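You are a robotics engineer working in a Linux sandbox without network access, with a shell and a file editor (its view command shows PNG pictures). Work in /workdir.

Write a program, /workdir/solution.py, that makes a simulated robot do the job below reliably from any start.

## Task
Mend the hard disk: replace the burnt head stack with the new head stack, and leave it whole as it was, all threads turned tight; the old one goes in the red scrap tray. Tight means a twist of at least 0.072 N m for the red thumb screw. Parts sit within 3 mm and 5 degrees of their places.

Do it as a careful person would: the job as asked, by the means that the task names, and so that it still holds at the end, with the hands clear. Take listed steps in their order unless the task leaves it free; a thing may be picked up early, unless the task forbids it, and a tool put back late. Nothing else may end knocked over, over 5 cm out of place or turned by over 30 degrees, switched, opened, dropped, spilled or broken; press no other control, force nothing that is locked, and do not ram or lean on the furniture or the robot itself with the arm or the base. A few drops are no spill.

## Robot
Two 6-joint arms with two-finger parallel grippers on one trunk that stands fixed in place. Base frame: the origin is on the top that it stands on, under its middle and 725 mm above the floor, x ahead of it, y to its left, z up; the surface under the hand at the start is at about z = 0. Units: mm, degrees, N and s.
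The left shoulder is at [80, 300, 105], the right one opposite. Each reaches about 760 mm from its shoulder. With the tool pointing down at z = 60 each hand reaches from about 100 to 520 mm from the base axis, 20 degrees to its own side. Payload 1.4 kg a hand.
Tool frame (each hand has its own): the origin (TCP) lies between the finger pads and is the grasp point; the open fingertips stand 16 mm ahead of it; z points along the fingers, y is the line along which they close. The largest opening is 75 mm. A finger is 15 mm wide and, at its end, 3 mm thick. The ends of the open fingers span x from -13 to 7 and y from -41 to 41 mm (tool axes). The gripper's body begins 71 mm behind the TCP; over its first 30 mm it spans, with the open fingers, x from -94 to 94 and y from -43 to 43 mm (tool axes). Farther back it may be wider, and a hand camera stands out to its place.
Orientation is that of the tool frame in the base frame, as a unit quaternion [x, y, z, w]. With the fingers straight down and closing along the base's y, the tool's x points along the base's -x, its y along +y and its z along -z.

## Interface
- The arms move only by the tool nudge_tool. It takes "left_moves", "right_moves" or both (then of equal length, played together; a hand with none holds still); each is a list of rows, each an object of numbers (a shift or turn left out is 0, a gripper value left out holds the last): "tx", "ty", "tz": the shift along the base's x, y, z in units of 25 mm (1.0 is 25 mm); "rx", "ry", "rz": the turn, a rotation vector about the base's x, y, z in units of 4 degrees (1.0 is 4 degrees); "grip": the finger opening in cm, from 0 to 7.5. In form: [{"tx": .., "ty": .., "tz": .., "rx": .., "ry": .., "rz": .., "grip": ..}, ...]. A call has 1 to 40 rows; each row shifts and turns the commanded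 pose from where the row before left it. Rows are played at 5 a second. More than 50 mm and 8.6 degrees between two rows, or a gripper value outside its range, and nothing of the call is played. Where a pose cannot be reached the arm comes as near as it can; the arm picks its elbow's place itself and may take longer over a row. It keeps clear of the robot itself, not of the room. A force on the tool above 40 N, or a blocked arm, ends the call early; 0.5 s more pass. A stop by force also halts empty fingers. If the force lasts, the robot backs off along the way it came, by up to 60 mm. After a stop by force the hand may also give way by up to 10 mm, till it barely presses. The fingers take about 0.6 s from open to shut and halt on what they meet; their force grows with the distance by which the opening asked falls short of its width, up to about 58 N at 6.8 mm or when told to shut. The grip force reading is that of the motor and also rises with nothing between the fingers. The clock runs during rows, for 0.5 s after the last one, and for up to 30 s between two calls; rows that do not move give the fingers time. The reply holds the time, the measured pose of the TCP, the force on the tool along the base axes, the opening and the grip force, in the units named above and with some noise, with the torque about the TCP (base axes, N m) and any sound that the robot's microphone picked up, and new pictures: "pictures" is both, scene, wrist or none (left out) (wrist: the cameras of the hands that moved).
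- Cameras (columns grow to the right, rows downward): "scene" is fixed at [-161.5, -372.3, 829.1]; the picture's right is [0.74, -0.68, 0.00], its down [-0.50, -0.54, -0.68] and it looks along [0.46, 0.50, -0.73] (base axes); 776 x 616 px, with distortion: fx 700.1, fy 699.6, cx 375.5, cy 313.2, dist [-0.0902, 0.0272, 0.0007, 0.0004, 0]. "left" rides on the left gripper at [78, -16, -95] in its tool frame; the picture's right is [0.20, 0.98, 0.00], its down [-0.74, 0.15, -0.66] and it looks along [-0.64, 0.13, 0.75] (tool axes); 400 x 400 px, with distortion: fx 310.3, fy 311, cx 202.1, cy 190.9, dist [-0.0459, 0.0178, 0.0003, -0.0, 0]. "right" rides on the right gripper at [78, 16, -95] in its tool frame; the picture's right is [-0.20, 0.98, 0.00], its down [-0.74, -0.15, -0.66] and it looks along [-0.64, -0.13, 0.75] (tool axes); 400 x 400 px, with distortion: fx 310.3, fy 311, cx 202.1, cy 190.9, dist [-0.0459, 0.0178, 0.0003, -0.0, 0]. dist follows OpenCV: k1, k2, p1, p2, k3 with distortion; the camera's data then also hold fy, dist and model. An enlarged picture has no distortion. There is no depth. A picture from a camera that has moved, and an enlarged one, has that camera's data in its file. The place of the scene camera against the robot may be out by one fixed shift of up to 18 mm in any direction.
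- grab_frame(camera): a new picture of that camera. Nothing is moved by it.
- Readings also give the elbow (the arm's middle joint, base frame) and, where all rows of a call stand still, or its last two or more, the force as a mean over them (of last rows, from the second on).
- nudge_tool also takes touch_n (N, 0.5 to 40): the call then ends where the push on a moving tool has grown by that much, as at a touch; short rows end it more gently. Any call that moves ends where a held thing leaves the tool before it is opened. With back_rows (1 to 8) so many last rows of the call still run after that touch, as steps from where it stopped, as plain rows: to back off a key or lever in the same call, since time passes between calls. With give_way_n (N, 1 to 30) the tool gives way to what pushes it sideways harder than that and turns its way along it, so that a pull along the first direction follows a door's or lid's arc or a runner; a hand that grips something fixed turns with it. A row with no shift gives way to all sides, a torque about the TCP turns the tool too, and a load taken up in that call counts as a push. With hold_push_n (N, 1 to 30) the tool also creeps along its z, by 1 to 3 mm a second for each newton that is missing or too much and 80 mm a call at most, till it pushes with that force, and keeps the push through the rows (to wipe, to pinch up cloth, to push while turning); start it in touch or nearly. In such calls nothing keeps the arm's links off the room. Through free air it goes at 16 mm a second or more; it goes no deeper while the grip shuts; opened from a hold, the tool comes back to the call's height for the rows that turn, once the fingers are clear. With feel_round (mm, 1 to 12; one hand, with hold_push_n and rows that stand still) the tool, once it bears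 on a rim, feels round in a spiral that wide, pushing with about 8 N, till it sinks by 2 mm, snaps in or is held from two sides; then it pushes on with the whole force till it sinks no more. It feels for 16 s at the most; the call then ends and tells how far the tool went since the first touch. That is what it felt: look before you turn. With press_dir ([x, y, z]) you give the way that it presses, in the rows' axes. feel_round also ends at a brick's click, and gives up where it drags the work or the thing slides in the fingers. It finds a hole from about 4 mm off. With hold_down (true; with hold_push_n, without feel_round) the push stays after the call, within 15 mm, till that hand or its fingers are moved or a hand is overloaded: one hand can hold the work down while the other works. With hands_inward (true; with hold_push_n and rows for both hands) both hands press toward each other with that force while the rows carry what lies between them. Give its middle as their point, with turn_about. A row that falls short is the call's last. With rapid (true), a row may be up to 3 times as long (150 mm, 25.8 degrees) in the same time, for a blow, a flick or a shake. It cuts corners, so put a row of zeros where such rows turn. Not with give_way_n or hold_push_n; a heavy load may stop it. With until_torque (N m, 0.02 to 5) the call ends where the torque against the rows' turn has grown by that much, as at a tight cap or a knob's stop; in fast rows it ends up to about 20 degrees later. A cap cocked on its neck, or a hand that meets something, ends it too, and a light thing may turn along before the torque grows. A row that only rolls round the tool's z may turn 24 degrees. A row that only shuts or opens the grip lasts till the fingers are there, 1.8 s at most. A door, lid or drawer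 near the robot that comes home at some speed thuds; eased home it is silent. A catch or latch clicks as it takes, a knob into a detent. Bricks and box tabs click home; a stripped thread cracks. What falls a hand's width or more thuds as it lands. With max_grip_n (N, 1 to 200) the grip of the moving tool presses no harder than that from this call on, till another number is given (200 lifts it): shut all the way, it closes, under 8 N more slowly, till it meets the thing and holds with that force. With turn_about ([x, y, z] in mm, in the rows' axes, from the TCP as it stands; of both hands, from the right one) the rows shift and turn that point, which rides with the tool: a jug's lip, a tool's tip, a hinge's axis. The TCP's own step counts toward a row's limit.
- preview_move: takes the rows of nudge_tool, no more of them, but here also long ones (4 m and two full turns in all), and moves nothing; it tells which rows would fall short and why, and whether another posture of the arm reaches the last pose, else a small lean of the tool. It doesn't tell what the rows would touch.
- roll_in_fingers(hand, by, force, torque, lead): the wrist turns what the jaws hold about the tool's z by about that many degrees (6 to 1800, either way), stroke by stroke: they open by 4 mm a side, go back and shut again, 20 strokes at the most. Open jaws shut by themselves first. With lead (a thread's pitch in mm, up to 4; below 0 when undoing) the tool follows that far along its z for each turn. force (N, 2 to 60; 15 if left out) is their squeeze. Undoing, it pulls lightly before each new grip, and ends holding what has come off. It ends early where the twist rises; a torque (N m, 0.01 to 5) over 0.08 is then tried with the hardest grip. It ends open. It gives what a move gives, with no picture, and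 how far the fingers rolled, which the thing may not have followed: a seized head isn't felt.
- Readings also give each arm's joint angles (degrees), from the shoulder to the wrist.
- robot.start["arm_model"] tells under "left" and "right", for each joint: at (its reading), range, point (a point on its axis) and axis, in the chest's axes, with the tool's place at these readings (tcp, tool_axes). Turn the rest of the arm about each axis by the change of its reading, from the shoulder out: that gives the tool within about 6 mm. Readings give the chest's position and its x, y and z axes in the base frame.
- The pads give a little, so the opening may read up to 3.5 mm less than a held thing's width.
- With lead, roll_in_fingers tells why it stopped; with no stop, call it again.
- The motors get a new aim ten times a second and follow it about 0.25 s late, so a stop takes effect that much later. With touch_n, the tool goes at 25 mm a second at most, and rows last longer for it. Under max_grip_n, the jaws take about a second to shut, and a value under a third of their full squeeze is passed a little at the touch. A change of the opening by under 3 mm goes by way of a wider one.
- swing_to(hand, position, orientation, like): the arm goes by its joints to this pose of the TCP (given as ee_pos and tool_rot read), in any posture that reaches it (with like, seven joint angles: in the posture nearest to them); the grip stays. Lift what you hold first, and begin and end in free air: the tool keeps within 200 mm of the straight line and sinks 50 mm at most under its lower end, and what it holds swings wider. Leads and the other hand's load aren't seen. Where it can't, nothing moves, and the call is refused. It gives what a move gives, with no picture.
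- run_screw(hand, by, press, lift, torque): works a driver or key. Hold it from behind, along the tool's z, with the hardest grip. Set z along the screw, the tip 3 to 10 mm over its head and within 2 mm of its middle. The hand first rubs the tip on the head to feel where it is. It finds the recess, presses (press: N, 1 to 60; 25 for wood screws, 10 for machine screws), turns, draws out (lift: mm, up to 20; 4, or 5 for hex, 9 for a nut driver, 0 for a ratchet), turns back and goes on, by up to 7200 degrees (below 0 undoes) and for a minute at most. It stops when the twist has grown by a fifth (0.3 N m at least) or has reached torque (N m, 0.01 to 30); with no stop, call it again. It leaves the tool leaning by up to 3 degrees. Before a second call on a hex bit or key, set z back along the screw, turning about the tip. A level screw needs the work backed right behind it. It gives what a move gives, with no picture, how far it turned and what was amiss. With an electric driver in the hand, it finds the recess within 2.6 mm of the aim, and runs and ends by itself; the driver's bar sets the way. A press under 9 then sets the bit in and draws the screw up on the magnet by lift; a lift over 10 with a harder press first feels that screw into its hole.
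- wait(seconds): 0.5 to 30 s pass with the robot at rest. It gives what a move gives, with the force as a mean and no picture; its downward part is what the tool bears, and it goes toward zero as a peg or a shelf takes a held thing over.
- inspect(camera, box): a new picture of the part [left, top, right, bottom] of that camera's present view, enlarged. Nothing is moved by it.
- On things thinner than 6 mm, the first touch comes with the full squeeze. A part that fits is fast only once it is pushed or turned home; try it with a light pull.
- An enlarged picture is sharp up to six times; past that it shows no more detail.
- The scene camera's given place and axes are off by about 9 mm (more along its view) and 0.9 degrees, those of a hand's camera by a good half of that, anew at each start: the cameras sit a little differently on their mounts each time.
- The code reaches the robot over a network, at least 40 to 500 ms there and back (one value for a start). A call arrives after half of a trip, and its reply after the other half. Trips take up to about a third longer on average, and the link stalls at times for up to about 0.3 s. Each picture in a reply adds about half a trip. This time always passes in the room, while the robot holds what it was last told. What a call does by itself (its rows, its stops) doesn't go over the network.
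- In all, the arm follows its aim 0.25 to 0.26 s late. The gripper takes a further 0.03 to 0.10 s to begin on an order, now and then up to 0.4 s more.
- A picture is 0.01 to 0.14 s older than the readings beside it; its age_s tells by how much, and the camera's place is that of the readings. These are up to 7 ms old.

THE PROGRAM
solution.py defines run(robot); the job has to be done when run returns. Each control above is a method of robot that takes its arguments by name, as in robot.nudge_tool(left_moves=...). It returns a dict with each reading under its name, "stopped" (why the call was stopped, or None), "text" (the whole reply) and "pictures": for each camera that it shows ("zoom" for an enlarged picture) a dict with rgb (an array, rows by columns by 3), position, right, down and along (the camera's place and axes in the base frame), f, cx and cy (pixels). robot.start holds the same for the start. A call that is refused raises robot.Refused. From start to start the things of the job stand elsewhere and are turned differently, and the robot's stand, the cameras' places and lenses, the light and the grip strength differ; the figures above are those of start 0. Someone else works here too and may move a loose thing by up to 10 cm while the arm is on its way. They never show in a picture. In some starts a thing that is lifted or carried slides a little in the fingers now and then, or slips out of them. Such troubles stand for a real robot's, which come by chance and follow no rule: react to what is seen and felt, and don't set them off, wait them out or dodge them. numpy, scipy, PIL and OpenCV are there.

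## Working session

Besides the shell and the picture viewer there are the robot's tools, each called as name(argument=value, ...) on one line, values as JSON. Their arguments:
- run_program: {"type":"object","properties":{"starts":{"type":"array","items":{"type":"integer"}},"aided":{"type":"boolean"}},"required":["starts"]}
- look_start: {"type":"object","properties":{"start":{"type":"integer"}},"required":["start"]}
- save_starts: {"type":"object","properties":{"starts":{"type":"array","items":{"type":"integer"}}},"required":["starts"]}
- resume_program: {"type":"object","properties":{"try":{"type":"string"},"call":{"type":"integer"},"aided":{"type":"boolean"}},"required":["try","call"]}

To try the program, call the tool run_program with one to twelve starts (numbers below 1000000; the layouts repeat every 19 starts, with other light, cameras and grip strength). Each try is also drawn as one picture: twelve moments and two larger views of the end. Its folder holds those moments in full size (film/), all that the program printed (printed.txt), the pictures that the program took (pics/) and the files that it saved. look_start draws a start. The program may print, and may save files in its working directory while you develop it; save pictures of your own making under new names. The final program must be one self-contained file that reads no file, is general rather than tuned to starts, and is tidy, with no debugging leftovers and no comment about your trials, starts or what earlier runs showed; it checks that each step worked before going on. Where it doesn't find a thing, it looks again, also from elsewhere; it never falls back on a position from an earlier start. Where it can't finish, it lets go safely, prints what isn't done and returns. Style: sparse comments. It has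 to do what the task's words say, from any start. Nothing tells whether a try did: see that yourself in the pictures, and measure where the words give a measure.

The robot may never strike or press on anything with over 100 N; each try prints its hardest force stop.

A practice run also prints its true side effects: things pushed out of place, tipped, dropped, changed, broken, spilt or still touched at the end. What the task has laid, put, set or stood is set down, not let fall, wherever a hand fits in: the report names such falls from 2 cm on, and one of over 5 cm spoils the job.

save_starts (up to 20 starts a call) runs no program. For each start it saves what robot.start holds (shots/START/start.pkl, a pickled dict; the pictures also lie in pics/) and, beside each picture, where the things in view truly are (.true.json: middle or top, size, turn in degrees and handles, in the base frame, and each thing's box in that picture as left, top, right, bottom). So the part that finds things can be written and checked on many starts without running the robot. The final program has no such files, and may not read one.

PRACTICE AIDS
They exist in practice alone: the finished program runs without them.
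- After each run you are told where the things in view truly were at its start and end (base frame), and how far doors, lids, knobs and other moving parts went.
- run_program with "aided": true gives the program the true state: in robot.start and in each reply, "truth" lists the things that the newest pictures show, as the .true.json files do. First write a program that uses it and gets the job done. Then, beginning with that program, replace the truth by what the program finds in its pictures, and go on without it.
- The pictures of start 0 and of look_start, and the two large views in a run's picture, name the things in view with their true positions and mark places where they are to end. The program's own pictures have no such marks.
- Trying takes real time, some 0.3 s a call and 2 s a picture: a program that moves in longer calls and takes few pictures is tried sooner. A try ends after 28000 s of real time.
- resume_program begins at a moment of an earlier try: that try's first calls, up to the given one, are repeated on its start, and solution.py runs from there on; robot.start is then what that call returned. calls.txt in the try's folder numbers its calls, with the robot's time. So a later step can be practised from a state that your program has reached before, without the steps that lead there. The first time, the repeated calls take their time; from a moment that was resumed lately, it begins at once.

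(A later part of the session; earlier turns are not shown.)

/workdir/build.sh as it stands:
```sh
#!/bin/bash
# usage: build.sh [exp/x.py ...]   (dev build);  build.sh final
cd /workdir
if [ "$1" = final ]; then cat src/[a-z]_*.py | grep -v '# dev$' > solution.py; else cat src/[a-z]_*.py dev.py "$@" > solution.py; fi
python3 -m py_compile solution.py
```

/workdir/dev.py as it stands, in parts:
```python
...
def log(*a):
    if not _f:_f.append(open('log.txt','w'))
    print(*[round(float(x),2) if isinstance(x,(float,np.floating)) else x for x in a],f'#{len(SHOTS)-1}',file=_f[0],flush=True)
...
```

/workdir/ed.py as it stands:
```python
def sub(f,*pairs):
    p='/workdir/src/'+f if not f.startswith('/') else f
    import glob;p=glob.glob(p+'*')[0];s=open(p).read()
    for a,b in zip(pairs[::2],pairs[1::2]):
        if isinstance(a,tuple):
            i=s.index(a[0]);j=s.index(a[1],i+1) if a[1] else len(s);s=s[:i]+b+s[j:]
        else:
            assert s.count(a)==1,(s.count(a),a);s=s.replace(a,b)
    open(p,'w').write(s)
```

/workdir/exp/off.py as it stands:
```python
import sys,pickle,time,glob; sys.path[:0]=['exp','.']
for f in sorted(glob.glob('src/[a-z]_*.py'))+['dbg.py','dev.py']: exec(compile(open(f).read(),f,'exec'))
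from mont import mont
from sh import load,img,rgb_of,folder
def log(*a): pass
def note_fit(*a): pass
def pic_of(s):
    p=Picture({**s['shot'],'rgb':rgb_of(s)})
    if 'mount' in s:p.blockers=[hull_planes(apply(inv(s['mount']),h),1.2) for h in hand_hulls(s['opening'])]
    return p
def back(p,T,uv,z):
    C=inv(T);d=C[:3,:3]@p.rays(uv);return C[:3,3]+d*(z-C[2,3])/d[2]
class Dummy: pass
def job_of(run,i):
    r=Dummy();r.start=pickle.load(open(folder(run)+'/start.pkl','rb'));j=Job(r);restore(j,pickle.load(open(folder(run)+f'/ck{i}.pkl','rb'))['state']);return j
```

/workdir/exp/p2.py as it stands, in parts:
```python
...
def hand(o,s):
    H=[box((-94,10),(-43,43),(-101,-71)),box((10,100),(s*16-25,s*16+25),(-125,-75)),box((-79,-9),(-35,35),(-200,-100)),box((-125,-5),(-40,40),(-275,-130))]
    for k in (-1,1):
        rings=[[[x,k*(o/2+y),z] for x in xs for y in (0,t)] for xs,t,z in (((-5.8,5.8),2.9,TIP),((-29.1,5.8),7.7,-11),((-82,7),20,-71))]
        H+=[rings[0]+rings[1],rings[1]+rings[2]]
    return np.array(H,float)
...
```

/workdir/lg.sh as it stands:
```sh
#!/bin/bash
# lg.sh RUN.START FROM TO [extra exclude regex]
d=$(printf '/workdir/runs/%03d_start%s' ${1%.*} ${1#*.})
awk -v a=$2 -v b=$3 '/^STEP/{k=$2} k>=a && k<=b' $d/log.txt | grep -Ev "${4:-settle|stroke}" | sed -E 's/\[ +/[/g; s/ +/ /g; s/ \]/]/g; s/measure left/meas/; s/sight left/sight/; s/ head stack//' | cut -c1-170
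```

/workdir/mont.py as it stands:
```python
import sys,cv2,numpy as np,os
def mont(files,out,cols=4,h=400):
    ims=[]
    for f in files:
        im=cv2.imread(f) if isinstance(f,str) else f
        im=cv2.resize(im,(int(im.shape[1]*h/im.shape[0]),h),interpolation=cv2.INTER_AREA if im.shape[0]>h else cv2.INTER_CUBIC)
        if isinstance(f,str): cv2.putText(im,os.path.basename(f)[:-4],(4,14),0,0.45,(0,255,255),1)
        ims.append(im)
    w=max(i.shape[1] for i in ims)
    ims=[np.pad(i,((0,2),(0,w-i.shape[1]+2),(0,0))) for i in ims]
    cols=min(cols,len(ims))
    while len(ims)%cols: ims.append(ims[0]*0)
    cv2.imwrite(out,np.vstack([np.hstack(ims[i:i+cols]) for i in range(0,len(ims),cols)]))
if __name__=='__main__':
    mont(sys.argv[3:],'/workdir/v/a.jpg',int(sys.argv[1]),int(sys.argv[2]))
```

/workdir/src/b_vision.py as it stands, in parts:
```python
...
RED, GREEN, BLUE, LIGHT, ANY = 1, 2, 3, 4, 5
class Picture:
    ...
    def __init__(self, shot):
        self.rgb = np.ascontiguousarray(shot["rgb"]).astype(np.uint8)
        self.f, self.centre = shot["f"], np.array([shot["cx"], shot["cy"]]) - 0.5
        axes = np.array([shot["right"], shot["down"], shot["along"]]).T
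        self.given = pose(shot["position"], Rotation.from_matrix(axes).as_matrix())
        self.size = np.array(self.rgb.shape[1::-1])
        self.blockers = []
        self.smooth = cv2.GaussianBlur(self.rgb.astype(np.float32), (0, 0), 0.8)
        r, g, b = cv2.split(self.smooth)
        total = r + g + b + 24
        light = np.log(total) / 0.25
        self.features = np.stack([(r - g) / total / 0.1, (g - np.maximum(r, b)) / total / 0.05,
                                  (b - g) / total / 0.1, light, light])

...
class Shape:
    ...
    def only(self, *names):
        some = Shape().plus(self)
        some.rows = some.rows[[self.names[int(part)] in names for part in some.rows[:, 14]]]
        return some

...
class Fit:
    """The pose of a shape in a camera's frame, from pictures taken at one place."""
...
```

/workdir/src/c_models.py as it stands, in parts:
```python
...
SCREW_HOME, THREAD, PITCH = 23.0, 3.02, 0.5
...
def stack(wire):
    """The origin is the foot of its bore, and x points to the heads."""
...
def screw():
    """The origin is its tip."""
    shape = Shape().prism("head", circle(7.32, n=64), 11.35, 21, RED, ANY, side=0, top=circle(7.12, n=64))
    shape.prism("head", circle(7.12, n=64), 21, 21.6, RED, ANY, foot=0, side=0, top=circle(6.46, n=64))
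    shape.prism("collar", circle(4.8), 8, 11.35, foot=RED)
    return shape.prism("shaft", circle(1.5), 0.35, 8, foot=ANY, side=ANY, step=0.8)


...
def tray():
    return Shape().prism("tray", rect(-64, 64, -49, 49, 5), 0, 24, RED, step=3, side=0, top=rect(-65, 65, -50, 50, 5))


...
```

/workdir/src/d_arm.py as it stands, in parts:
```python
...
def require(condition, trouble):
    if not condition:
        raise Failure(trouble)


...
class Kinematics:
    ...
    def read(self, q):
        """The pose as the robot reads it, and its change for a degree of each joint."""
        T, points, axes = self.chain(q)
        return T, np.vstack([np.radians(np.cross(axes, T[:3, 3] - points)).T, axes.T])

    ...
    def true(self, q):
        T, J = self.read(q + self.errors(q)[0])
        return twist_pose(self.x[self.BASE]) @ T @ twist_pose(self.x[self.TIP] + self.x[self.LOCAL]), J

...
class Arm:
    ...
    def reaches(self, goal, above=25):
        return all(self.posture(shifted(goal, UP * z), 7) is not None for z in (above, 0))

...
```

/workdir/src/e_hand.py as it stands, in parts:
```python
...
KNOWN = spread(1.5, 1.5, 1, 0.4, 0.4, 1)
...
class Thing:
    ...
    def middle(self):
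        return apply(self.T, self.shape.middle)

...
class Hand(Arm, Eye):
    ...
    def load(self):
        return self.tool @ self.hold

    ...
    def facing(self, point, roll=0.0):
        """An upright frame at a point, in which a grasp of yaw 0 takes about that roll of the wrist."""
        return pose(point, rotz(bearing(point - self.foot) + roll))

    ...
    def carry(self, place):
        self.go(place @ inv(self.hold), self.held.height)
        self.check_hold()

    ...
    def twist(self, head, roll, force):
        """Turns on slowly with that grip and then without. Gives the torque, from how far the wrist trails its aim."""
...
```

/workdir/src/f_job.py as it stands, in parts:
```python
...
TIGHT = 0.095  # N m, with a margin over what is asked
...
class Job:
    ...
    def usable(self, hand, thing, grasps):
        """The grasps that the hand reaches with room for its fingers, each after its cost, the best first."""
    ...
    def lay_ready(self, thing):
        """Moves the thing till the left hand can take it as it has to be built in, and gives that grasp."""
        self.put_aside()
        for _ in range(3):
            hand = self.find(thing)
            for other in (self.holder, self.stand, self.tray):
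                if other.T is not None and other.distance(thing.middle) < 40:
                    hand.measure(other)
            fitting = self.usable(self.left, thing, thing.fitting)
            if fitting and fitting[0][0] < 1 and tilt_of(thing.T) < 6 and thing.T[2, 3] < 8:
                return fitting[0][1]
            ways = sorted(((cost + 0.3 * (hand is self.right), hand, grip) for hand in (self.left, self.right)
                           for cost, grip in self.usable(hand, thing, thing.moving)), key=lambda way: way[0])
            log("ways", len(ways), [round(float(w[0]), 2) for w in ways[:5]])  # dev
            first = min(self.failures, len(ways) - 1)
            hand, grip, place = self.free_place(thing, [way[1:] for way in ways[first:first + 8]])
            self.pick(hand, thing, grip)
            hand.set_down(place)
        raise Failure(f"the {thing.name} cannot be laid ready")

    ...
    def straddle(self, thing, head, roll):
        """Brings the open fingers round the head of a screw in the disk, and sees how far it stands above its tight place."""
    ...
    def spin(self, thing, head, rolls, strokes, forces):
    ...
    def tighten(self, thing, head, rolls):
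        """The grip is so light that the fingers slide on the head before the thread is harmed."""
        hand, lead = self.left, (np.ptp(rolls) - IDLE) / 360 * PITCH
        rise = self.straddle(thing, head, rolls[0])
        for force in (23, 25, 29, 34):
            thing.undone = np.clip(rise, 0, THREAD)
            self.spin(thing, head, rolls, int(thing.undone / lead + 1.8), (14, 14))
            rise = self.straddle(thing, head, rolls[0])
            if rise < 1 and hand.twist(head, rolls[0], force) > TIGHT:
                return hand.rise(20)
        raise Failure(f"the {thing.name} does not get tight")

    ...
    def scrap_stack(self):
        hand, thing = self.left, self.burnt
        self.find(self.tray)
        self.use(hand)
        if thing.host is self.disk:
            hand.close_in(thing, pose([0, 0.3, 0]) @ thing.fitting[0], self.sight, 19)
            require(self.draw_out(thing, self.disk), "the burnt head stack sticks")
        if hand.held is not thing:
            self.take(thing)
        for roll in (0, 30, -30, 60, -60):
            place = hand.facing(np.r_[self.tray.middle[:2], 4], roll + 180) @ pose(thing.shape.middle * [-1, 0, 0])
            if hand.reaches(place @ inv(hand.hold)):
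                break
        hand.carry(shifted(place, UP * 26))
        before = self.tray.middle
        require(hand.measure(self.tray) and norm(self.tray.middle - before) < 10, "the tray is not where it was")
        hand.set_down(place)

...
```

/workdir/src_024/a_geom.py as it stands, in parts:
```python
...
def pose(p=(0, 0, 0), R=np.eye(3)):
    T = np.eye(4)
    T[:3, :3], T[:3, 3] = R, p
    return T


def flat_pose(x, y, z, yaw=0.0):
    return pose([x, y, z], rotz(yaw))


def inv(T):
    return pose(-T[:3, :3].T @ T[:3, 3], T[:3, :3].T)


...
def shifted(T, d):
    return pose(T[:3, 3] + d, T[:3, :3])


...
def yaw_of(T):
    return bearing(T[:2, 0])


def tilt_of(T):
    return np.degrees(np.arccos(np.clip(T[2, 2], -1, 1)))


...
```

```bash
cd /workdir; cat > st.py <<'E'
import sys,glob,re,pickle
for d in sorted(glob.glob(f'/workdir/runs/{int(sys.argv[1]):03d}_*')):
    L=open(d+'/log.txt').read().split('STEP ')[1:];out=[]
    for s in L:
        k=s.split()[0];p=s.count(' peck ');h=s.count('host lifted');t=s.count(' twist ');f=s.count('FAIL')
        if p>1 or h>1 or t>1 or f: out.append(f"{k}:"+(f"p{p}" if p>1 else '')+(f"h{h}" if h>1 else '')+(f"t{t}" if t>1 else '')+(f"F{f}" if f else ''))
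    T=open(d+'/log.txt').read()
    hold=max((max(abs(float(x)) for x in m.split()[:3]) for m in re.findall(r'  hold .*?\[(.*?)\]',T)),default=0)
    sq=sorted(float(x) for x in re.findall(r'sight left ([\d.]+)',T))[:3]
    print(d.split('_start')[1],' '.join(out),'| hold',hold,'sight',sq,set(re.findall(r'heard: (\w+)',T)))
E
python3 st.py 28; grep -h " twist " runs/028_*/log.txt | sed 's/ #.*//' | tr '\n' ';'; echo; grep -h "host lifted" runs/028_*/log.txt | awk '{printf "%s/%s ",$3,$5}'; echo; grep -h "seated" runs/028_*/log.txt | sed -E 's/ +/ /g;s/ #.*//;s/seated //;s/ head stack//' | tr '\n' ';'; echo; ./lg.sh 28.13 9 9 | head -14; grep tray runs/028_start13/log.txt | head -6 | cut -c1-150
```

```text
101 15:t2F1 | hold 0.96 sight [0.76, 0.76, 0.82] {'pop', 'snap'}
106 11:F3 | hold 0.65 sight [0.73, 0.75, 0.82] {'pop'}
109  | hold 0.77 sight [0.69, 0.72, 0.73] {'pop', 'snap'}
115 5:p2 11:F3 | hold 2.42 sight [0.72, 0.75, 0.81] {'pop'}
117 11:F3 | hold 1.17 sight [0.73, 0.76, 0.84] {'pop'}
13 9:F3 | hold 0.94 sight [0.73, 0.77, 0.79] {'pop'}
21 15:t2F1 | hold 1.47 sight [0.55, 0.69, 0.7] {'pop', 'snap'}
26 14:t2F1 16:t3F2 | hold 0.87 sight [0.71, 0.72, 0.72] {'pop', 'snap'}
27 11:F3 | hold 0.68 sight [0.74, 0.8, 0.83] {'pop'}
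36 11:p2 | hold 0.77 sight [0.74, 0.8, 0.83] {'pop', 'snap'}
 twist 23 [0.87 1.3  1.28 1.21 0.5  0.39]; twist 23 [0.74 1.02 1.08 1.32 0.24 0.65]; twist 23 [0.56 0.94 0.61 1.16 0.55 0.49]; twist 23 [1.32 1.14 1.14 1.44 0.39 0.62]; twist 23 [1.62 1.33 1.22 1.5  0.4  0.51]; twist 23 [1.63 1.62 1.69 1.16 0.75 0.6 ]; twist 23 [1.45 1.7  1.51 1.39 0.55 0.74]; twist 23 [1.4  1.31 1.69 1.33 0.45 0.56]; twist 23 [1.54 1.05 1.54 1.39 0.73 0.6 ]; twist 23 [1.38 0.99 1.47 0.8  0.5  0.42]; twist 23 [0.88 1.38 1.48 0.85 0.46 0.61]; twist 23 [0.2  0.66 0.5  0.53 0.57 0.54]; twist 23 [1.02 1.33 1.76 1.18 0.43 0.5 ]; twist 23 [1.09 1.52 1.25 0.97 0.5  0.47]; twist 23 [1.49 1.26 1.8  1.21 0.89 0.82]; twist 23 [0.86 0.8  0.87 1.06 0.78 0.56]; twist 23 [1.07 1.41 1.57 1.27 0.46 0.53]; twist 23 [1.71 1.28 1.68 1.59 0.67 0.84]; twist 23 [0.83 0.93 0.7  0.74 0.71 0.6 ]; twist 23 [0.9  0.8  0.55 0.6  0.57 0.57]; twist 23 [1.23 1.46 1.4  1.25 0.66 0.66]; twist 23 [1.13 1.58 1.4  1.2  0.62 0.7 ]; twist 23 [1.62 1.5  1.3  1.42 0.6  0.71]; twist 23 [1.05 1.56 1.5  1.14 0.59 0.52]; twist 23 [1.13 1.69 1.45 1.51 0.6  0.53];
0.16/8.17 0.08/8.83 0.56/6.52 0.51/8.76 -0.11/7.05 -0.23/9.26 0.12/9.11 0.2/8.37 0.29/9.69 0.08/6.76 0.07/8.19 0.28/8.62 0.18/8.24 0.38/8.49 -0.12/7.61 0.09/10.19 -0.24/11.06 0.45/8.38 0.85/8.54 0.5/5.92 0.3/7.16 -0.03/6.75 0.17/9.73 -0.24/7.91 -0.05/7.19 -0.15/8.66 -0.0/8.36 0.52/10.33 -0.21/7.75 0.11/8.57 0.22/8.64 0.14/11.42 0.07/10.18 0.29/8.13 0.02/7.92 -0.03/9.37 0.28/9.24 0.16/9.2 0.8/9.65 0.05/7.45 0.08/8.41 -0.03/6.94 0.04/7.27 0.24/7.48 -0.19/9.11 0.2/9.71 0.05/11.29 0.07/9.78 -0.02/9.78 0.08/7.88 
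new [ 0.21 0.06 0.33 -0.09 -0.1 -1.9 ];magnet [ 0.26 0.04 0.1 -0.09 -0.1 0.43];cover [-0. -0. -0.01 -0.02 -0. 0. ];new [ 0.37 0.17 0.47 -0.18 -0.24 -1.79];new [-0.08 0.03 -0.03 -0.06 -0.02 -1.95];magnet [ 0.24 0.2 0.19 0.09 -0.09 -0.04];cover [-0.02 0.01 -0.01 0.04 -0.02 0.01];new [ 0.31 0.09 0.51 -0.19 -0.36 -1.92];new [ 0.07 -0.23 0.29 -0.17 -0.17 -0.81];new [ 0.32 0.25 0.42 0. -0.27 -0.01];magnet [ 0.32 -0.05 0.12 -0.14 -0.07 0.17];cover [-0. -0.07 -0.07 -0.03 -0.04 0.03];new [ 0.38 0.07 0.75 -0.11 -0.43 -1.39];magnet [ 0.27 0.08 0.01 -0.11 -0.1 0.15];cover [-0.02 -0.1 -0.1 0.01 -0.02 -0.04];new [ 0.21 0.05 0.37 0.01 -0.27 -0.89];new [ 0.31 0.08 0.52 -0.19 -0.31 -1.88];magnet [ 0.33 0.16 0.14 -0.14 -0.02 0.18];cover [-0.01 -0. -0.04 -0.01 0. 0.02];
STEP 9 put the burnt in the tray calls 365 clock None #110
 meas tray 0.6 74 [1.3 -2.68 -18.35 1.34 -0.66 0.26] #111
 spot tray [(0.54, [260.0, 3.0]), (0.42, [261.0, 3.0]), (0.42, [254.0, 2.0]), (0.33, [261.0, 2.0]), (0.31, [299.0, 3.0])] #112
 meas tray 0.6 74 [3.4 -2.21 -9.15 0.36 -0.25 0.36] #113
 meas tray 0.57 72 [-2.07 2.23 -9.04 -0.46 0.44 0.36] #114
 meas tray 0.59 74 [9.36 -1.1 -9.23 0.37 -0.18 0.32] #115
 spot tray [(0.77, [198.0, -146.0]), (0.6, [255.0, -2.0]), (0.51, [387.0, 162.0]), (0.42, [108.0, -146.0]), (0.42, [68.0, 283.0])] #121
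 measure scene tray 0.75 115 [4.18 -6.27 -6.28 3.12 -1.86 2.64] #122
 measure scene tray 0.61 94 [-8.07 1.97 -9.9 -10.03 5.15 5.79] #123
 meas tray 0.77 93 [6.41 -4.92 -8.15 -1.93 1.05 -1.53] #124
 spot tray [(0.61, [199.0, -148.0]), (0.48, [238.0, -148.0]), (0.48, [200.0, -148.0]), (0.37, [229.0, -221.0]), (0.33, [173.0, -148.0])] #125
 meas tray 0.78 94 [9.84 -8.55 -15.06 0.58 -0.37 0.73] #126
 meas tray 0.64 84 [0.81 -6.64 -12.17 3.2 -0.35 0.67] #127
 meas tray 0.77 93 [-8.59 8.42 -15.19 -0.6 0.38 0.75] #128
  spot tray [(0.65, [295.0, 1.0]), (0.48, [413.0, 168.0]), (0.44, [275.0, 1.0]), (0.43, [404.0, 93.0]), (0.43, [91.0, 288.0])] #12
  measure scene tray 0.82 127 [-8.13 10.29  9.49 -0.58  0.26  0.1 ] #13
STEP 9 put the burnt head stack in the tray calls 365 clock None #110
  measure left tray 0.6 74 [  1.3   -2.68 -18.35   1.34  -0.66   0.26] #111
  spot tray [(0.54, [260.0, 3.0]), (0.42, [261.0, 3.0]), (0.42, [254.0, 2.0]), (0.33, [261.0, 2.0]), (0.31, [299.0, 3.0])] #112
  measure left tray 0.6 74 [ 3.4  -2.21 -9.15  0.36 -0.25  0.36] #113
```

```bash
cd /workdir && cat > short.py <<'E'
import pickle,sys,glob,numpy as np
for d in sorted(glob.glob(f'/workdir/runs/{int(sys.argv[1]):03d}_*')):
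    if 'fell short' not in open(d+'/log.txt').read(): continue
    D=pickle.load(open(d+'/rec.pkl','rb'))
    for i,(k,kw,o) in enumerate(D['rec']):
        if 'out of reach' in o['text']:
            s='left' if 'left_moves' in kw else 'right'
            prev=[r[2][s+'_joint angles'] for r in D['rec'][:i] if s+'_joint angles' in r[2]][-1]
            print(d[-9:],i,len(kw[s+'_moves']),prev,o[s+'_joint angles'],[l[58:] for l in o['text'].split('\n') if 'reach' in l])
E
python3 short.py 28; ./lg.sh 28.101 9 9 | tail -9
```

```text
_start101 685 36 [73.4, 21.0, 0.0, 95.4, 57.3, 91.2, 25.8] [71.4, 18.6, 0.0, 98.7, 67.0, 95.0, 114.1] ['row 6 (row 6: joint 6 at its end (1 is at the shoulder); short by 3.0 mm and 16.0 degrees)']
8_start21 726 37 [68.5, 23.9, 0.0, 90.8, 55.9, 93.2, 29.1] [66.8, 21.1, 0.0, 94.6, 65.1, 97.2, 114.6] ['row 6 (row 6: joint 6 at its end (1 is at the shoulder); short by 5.0 mm and 20.0 degrees)']
8_start26 662 37 [49.8, 42.8, 0.0, 62.4, 71.2, 93.8, 29.2] [48.5, 39.5, 0.0, 68.1, 78.7, 97.6, 114.2] ['row 6 (row 6: joint 6 at its end (1 is at the shoulder); short by 6.0 mm and 20.0 degrees)']
8_start26 815 37 [41.4, 27.4, 0.0, 87.7, 61.0, 93.9, 29.6] [40.0, 24.7, 0.0, 91.5, 70.6, 98.4, 114.8] ['row 6 (row 6: joint 6 at its end (1 is at the shoulder); short by 5.0 mm and 21.0 degrees)']
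8_start26 839 37 [41.4, 27.5, 0.0, 87.5, 61.5, 94.1, 29.5] [39.8, 24.6, 0.0, 91.7, 70.2, 97.7, 114.4] ['row 6 (row 6: joint 6 at its end (1 is at the shoulder); short by 4.0 mm and 20.0 degrees)']
 meas disk 0.97 291 [-0.19 0.09 0.04 0.04 0.08 -0.08] #111
 meas disk 0.97 292 [-0.06 -0.65 -0.06 -0.07 -0.08 0.] #112
 host lifted -0.11 of 7.05 #112
 hold burnt 0.89 77 [0.04 0.15 0.02 0.07 0.03 0.09] 13.8 #113
 hold burnt 0.92 81 [0.06 -0.01 -0.03 -0.02 0.09 -0.01] 13.8 #114
 meas tray 1.0 89 [-2.78 2.83 0.53 -0.97 0.14 -0.33] #115
 hold burnt 0.91 80 [-0.01 -0.01 0.03 -0.01 0.02 0.01] 13.8 #116
 down [3.33 -1.02 10.37] #116
 meas burnt 0.57 82 [-4.48 5.54 -19.94 -3.69 8.18 -0.58] #117
```

```bash
cd /workdir && python3 - <<'E'
import pickle,numpy as np
D=pickle.load(open('/workdir/runs/028_start101/rec.pkl','rb'))
a,b=D['shots'][116]['call'],D['shots'][117]['call']
for k,kw,o in D['rec'][a-2:b]:
    print(k,len(kw.get('left_moves',[])),np.round(sum(r.get('tz',0) for r in kw.get('left_moves',[]))*25,1),o.get('left_ee_pos'),o.get('left_opening'),o.get('left_wrist_force'),[ (t['centre'],t.get('size')) for t in (o.get('truth') or []) if t['name'].startswith('burnt') and 'centre' in t] if k=='inspect' else '')
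E
grep -h "  down" runs/028_*/log.txt | sed -E 's/.* ([-0-9.]+) *\].*/\1/' | tr '\n' ' '; ./lg.sh 28.27 11 11 | head -4; python3 sh.py 3 480 28.101 116 117p 117
```

```text
nudge_tool 5 0.4 [361.8, 157.5, 52.5] 13.8 [0.2, 0.3, -1.0] 
inspect 0 0 None None None [([350.0, 157.0, 35.0], [78.0, 39.0, 13.0])]
nudge_tool 9 -21.0 [365.5, 154.9, 37.9] 13.8 [2.8, -1.3, 3.8] 
nudge_tool 9 -1.8 [365.0, 155.6, 37.3] 13.8 [-4.9, 3.1, 0.0] 
nudge_tool 1 0 [365.0, 155.1, 37.3] 18.9 [-2.3, 0.8, 1.2] 
nudge_tool 11 26.7 [364.5, 155.9, 57.9] 18.9 [1.7, -1.6, 1.0] 
nudge_tool 1 0 [364.6, 156.1, 57.8] 34.0 [0.5, 0.3, 0.1] 
inspect 0 0 None None None [([354.0, 151.0, 7.0], [78.0, 39.0, 13.0])]
1.07 -1.97 -0.23 10.37 2.97 -1.43 -0.7 0.01 -0.95 0.49 8.95 1.89 -2.02 -0.68 0.18 -2.34 0.05 1.07 1.12 -2. -0.68 -0.53 3.67 -1.62 -0.42 0.84 -0.66 -1.19 -0.34 6.56 1.62 -2.16 -0.37 1. -0.28 -1.63 0.01 14.18 STEP 11 fit the magnet calls 415 clock None #131
 meas magnet 0.9 101 [-1.13 -2.28 -3.84 -3.64 3.61 0.48] #132
ways 0 [] #132
FAIL fit the magnet no hand can move the magnet to a free spot #133
```

View /workdir/v/a.jpg

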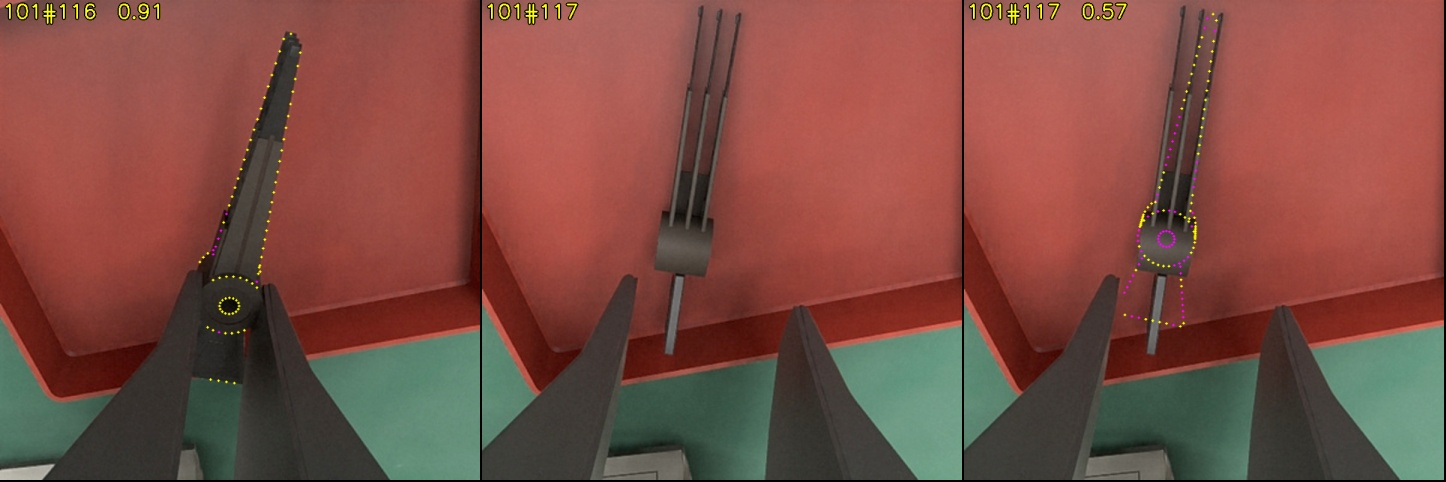

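```bash
cd /workdir && ./lg.sh 28.26 16 16 'settle|meas|hold|sight' | sed 's/ #.*//' | tr '\n' ';'; echo; for r in 26:14 101:15 21:15; do ./lg.sh 28.${r%:*} ${r#*:} ${r#*:} 'settle|meas|hold|sight|stroke' | sed 's/ #.*//' | tr '\n' ';'; echo; done; for s in 109 36 21; do ./lg.sh 28.$s 13 16 | grep ' rise' | sed -E 's/.* ([-0-9.]+)\].*/\1/' | tr '\n' ' '; echo; done; python3 - <<'E'
import json
print([t for t in json.load(open('/workdir/shots/0/pics/000_scene.true.json')) if 'tray' in str(t)][:2] if isinstance(json.load(open('/workdir/shots/0/pics/000_scene.true.json')),list) else str(json.load(open('/workdir/shots/0/pics/000_scene.true.json')))[:200])
E
```

```text
STEP 16 fit and tighten screw 4 calls 758 clock 1612.2; span (np.int64(-115), np.int64(115)); close screw 4 13.5 28.4 [0.89 0.61 15.96]; peck [0. 0. 0.] [-0.29 -0.05 -0.11 -0.06 0.58 -0.04] -4.81; home [-0.03 0.02 -0.15 -0.16 0.19 0.11]; rise screw 4 [0.01 0.35 2.13] 3.02; stroke [-1.81 0.91 -0.2]; stroke [-2.3 1.44 0.86]; stroke [0.07 -2.16 0.69]; stroke [0.17 -0.89 -0.28]; stroke [-1.92 -0.62 0.45]; stroke [0.3 -0.15 -0.87]; stroke [-0.68 1.2 0.62]; stroke [0.04 -0.01 0.75]; rise screw 4 [0.19 0.35 -0.26] 0.0; twist 23 [0.83 0.93 0.7 0.74 0.71 0.6];FAIL fit and tighten screw 4 the arm fell short; span (np.int64(-115), np.int64(115)); rise screw 4 [0.45 -0.04 0.01] 0.0; stroke [0.25 0.9 0.54]; rise screw 4 [0.36 0.11 -0.55] 0.0; twist 23 [0.9 0.8 0.55 0.6 0.57 0.57];FAIL fit and tighten screw 4 the arm fell short; span (np.int64(-115), np.int64(115)); rise screw 4 [0.5 0.05 -0.14] 0.0; stroke [-1.16 1.25 0.9]; rise screw 4 [0.29 0.28 -0.6] 0.0; twist 23 [1.23 1.46 1.4 1.25 0.66 0.66];END clock 1840.7 cpu 64.41;
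STEP 14 fit and tighten screw 2 calls 587 clock 1222.9; span (np.int64(-115), np.int64(115)); close screw 2 13.7 28.7 [-0.69 0.16 16.15]; peck [0. 0. 0.] [0.46 0.01 -0.49 0.13 0.87 0.11] -5.19; home [0.8 0.07 -0.5 0.07 0.19 -0.]; rise screw 2 [0.46 0.04 2.33] 3.02; rise screw 2 [0.31 -0.08 -0.47] 0.0; twist 23 [0.86 0.8 0.87 1.06 0.78 0.56];FAIL fit and tighten screw 2 the arm fell short; span (np.int64(-115), np.int64(115)); rise screw 2 [0.56 -0.06 -0.42] 0.0; rise screw 2 [0.51 0.01 -0.41] 0.0; twist 23 [1.07 1.41 1.57 1.27 0.46 0.53];
STEP 15 fit and tighten screw 3 calls 618 clock 1249.6; span (np.int64(-110), np.int64(115)); close screw 3 13.5 30.8 [0.97 0.08 16.61]; peck [0. 0. 0.] [0.51 0.35 -0.57 0.83 -0.08 -0.15] -5.27; home [-0.01 -0.21 -0.48 0.14 0.04 -0.23]; rise screw 3 [-0.14 -0.19 2.21] 3.02; rise screw 3 [0.57 -0.28 -0.08] 0.0; twist 23 [0.56 0.94 0.61 1.16 0.55 0.49];FAIL fit and tighten screw 3 the arm fell short; span (np.int64(-110), np.int64(115)); rise screw 3 [-0.03 -0.34 -0.49] 0.0; rise screw 3 [0. -0.29 -0.48] 0.0; twist 23 [1.32 1.14 1.14 1.44 0.39 0.62];
STEP 15 fit and tighten screw 3 calls 667 clock 1342.0; span (np.int64(-115), np.int64(115)); close screw 3 13.3 30.6 [0.78 0.26 16.56]; peck [0. 0. 0.] [0.33 0.56 -0.52 0.75 0.31 0.07] -5.22; home [0.33 0.27 -0.33 0.2 0.3 0.]; rise screw 3 [-0.07 0.14 2.1] 3.02; rise screw 3 [-0.17 0.04 -0.3] 0.0; twist 23 [0.2 0.66 0.5 0.53 0.57 0.54];FAIL fit and tighten screw 3 the arm fell short; span (np.int64(-115), np.int64(115)); rise screw 3 [0.12 0.03 -0.48] 0.0; rise screw 3 [0.09 0.07 -0.65] 0.0; twist 23 [1.02 1.33 1.76 1.18 0.43 0.5];
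3.15 0.32 2.41 -0.58 3.06 0.22 2.81 -0.13 
3.32 -0. 2.59 -0.06 2.72 0.14 2.83 -0.01 
2.68 -0.59 2.69 -0.14 2.1 -0.3 -0.48 -0.65 2.45 -0.26 
{'time_s': 0.0, 'things': [{'name': 'new head stack', 'centre': [102.0, 44.0, 7.0], 'size': [78.0, 39.0, 13.0], 'yaw': 82.0, 'tilt': 0, 'foot_top_z': [0.0, 13.0], 'box': [294, 428, 313, 483]}, {'name'
```

```bash
cd /workdir && python3 - <<'E'
from ed import sub
sub('b_','np.stack([(r - g) / total / 0.1, (g','np.stack([np.maximum((r - g) / total / 0.1, 0.4), (g')
sub('f_',
('            fitting = self.usable(self.left, thing, thing.fitting)','            ways = sorted'),'''            if tilt_of(thing.T) < 8 and thing.T[2, 3] < 5:
                thing.T = flat_pose(*thing.T[:2, 3], 0, yaw_of(thing.T))
                fitting = self.usable(self.left, thing, thing.fitting)
                if fitting and fitting[0][0] < 1.2:
                    return fitting[0][1]
''',
('        rise = self.straddle(thing, head, rolls[0])\n        for force','                return hand.rise'),'''        for force in (23, 23, 26, 30, 35):
            thing.undone = np.clip(self.straddle(thing, head, rolls[0]) + 0.3, thing.undone, THREAD)
            self.spin(thing, head, rolls, int(thing.undone / lead + 2), (14, 14))
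            if self.straddle(thing, head, rolls[0]) < 1 and hand.twist(head, rolls[0], force) > TIGHT:
''',
('        for roll in (0, 30, -30, 60, -60):\n            place = hand.facing(np.r_','        hand.carry(shifted(place'),'''        places = (flat_pose(*self.tray.middle[:2], 4, yaw_of(self.tray.T) + turn + end) @ pose(thing.shape.middle * [-1, 0, 0])
                  for turn in (0, 15, -15, 30, -30, 45, -45) for end in (0, 180))
        place = next((place for place in places if hand.reaches(place @ inv(hand.hold), 45)), None)
        require(place is not None, "the tray is out of reach")
''')
E
cat > exp/k4.py <<'E'
exec(open('exp/off.py').read())
import json
print([t for t in json.load(open('shots/0/pics/000_scene.true.json'))['things'] if 'tray' in t['name']])
for run in ('28.13','28.26','28.109','28.115','28.27'):
    D=load(run);S=D['shots'];o={'tray':[],'head':[]}
    for f in D['fits']:
        if f['names']==['tray'] or 'head' in f['names'] and len(f['names'])==3:
            s=S[f['n']];held=s['held'] and 'screw' in s['held'];sh=tray() if f['names']==['tray'] else screw() if held else screw().only('head')
            if len(o['head'])>12 and f['names']!=['tray']: continue
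            g=Fit([pic_of(s)],sh,f['T'],KNOWN,coarse=False);o['tray' if f['names']==['tray'] else 'head'].append(f"{f['quality']*100:.0f}>{g.quality*100:.0f}")
    print(run,*o['tray'],'|',*o['head'])
E
python3 exp/k4.py
```

```text
[{'name': 'red scrap tray', 'top': [395.0, 160.0, 4.0], 'size': [120.0, 90.0], 'yaw': -90.0}, {'name': 'red scrap tray', 'centre': [395.0, 160.0, 12.0], 'size': [130.0, 100.0, 24.0], 'yaw': -90.0, 'tilt': 0, 'foot_top_z': [0.0, 24.0], 'box': [358, 253, 459, 337]}]
28.13 82>0 60>0 60>0 57>0 59>0 75>0 61>0 77>0 78>0 64>11 77>0 76>0 78>0 61>11 86>12 80>13 83>0 | 82>78 83>82 87>84 85>84 85>84 77>77 84>85 84>86 86>84 89>89 88>89 87>87 82>80
28.26 98>49 97>97 91>94 | 84>81 79>81 88>86 82>82 86>86 75>77 84>85 84>84 81>84 84>83 85>86 81>82 78>80
28.109 95>57 97>97 100>96 | 85>83 81>80 89>90 90>90 82>82 75>77 87>87 87>87 88>90 84>92 91>90 88>88 71>71
28.115 97>96 98>99 98>95 | 82>81 81>80 89>87 90>91 86>86 78>78 84>84 82>82 84>84 90>90 89>90 89>88 82>82
28.27 98>91 98>98 98>95 | 81>82 82>81 85>85 91>91 83>84 81>79 84>84 84>84 84>84 88>87 91>91 79>85 78>79
```

```bash
cd /workdir && grep -h "scene tray" runs/028_start{26,109}/log.txt | cut -c1-100; python3 sh.py 3 440 28.26 12 28.109 12 28.115 12
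```

```text
  measure scene tray 0.98 151 [ 1.33 -0.34  0.79  0.72 -0.49 -0.29] #12
  measure scene tray 0.95 146 [-0.63 -1.22 -1.88 -0.01  0.41  0.82] #13
```

View /workdir/v/a.jpg

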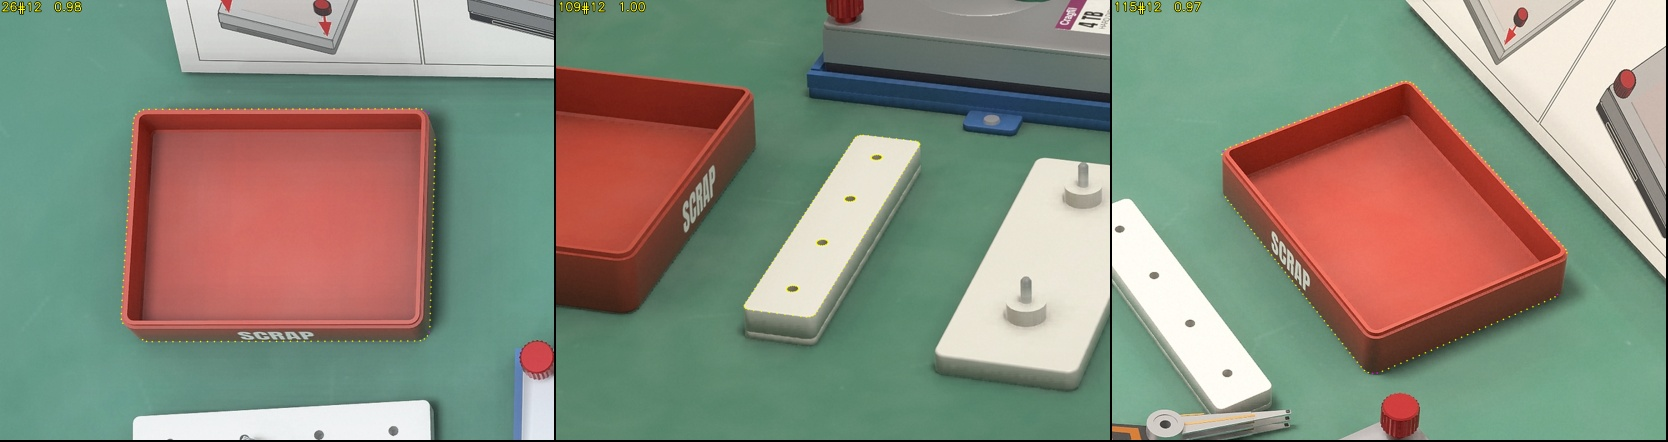

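```bash
cd /workdir && python3 - <<'E'
from ed import sub
sub('c_','0, 24, RED, step=3, side=0, top','0, 24, RED, step=3, foot=-GREEN, side=0, top')
E
python3 exp/k4.py | cut -d'|' -f1 | tail -5; ./build.sh
```

```text
28.13 82>1 60>0 60>1 57>1 59>1 75>38 61>11 77>11 78>11 64>39 77>11 76>6 78>6 61>21 86>12 80>13 83>0 
28.26 98>92 97>97 91>94 
28.109 95>93 97>97 100>96 
28.115 97>97 98>99 98>95 
28.27 98>98 98>98 98>95 
```

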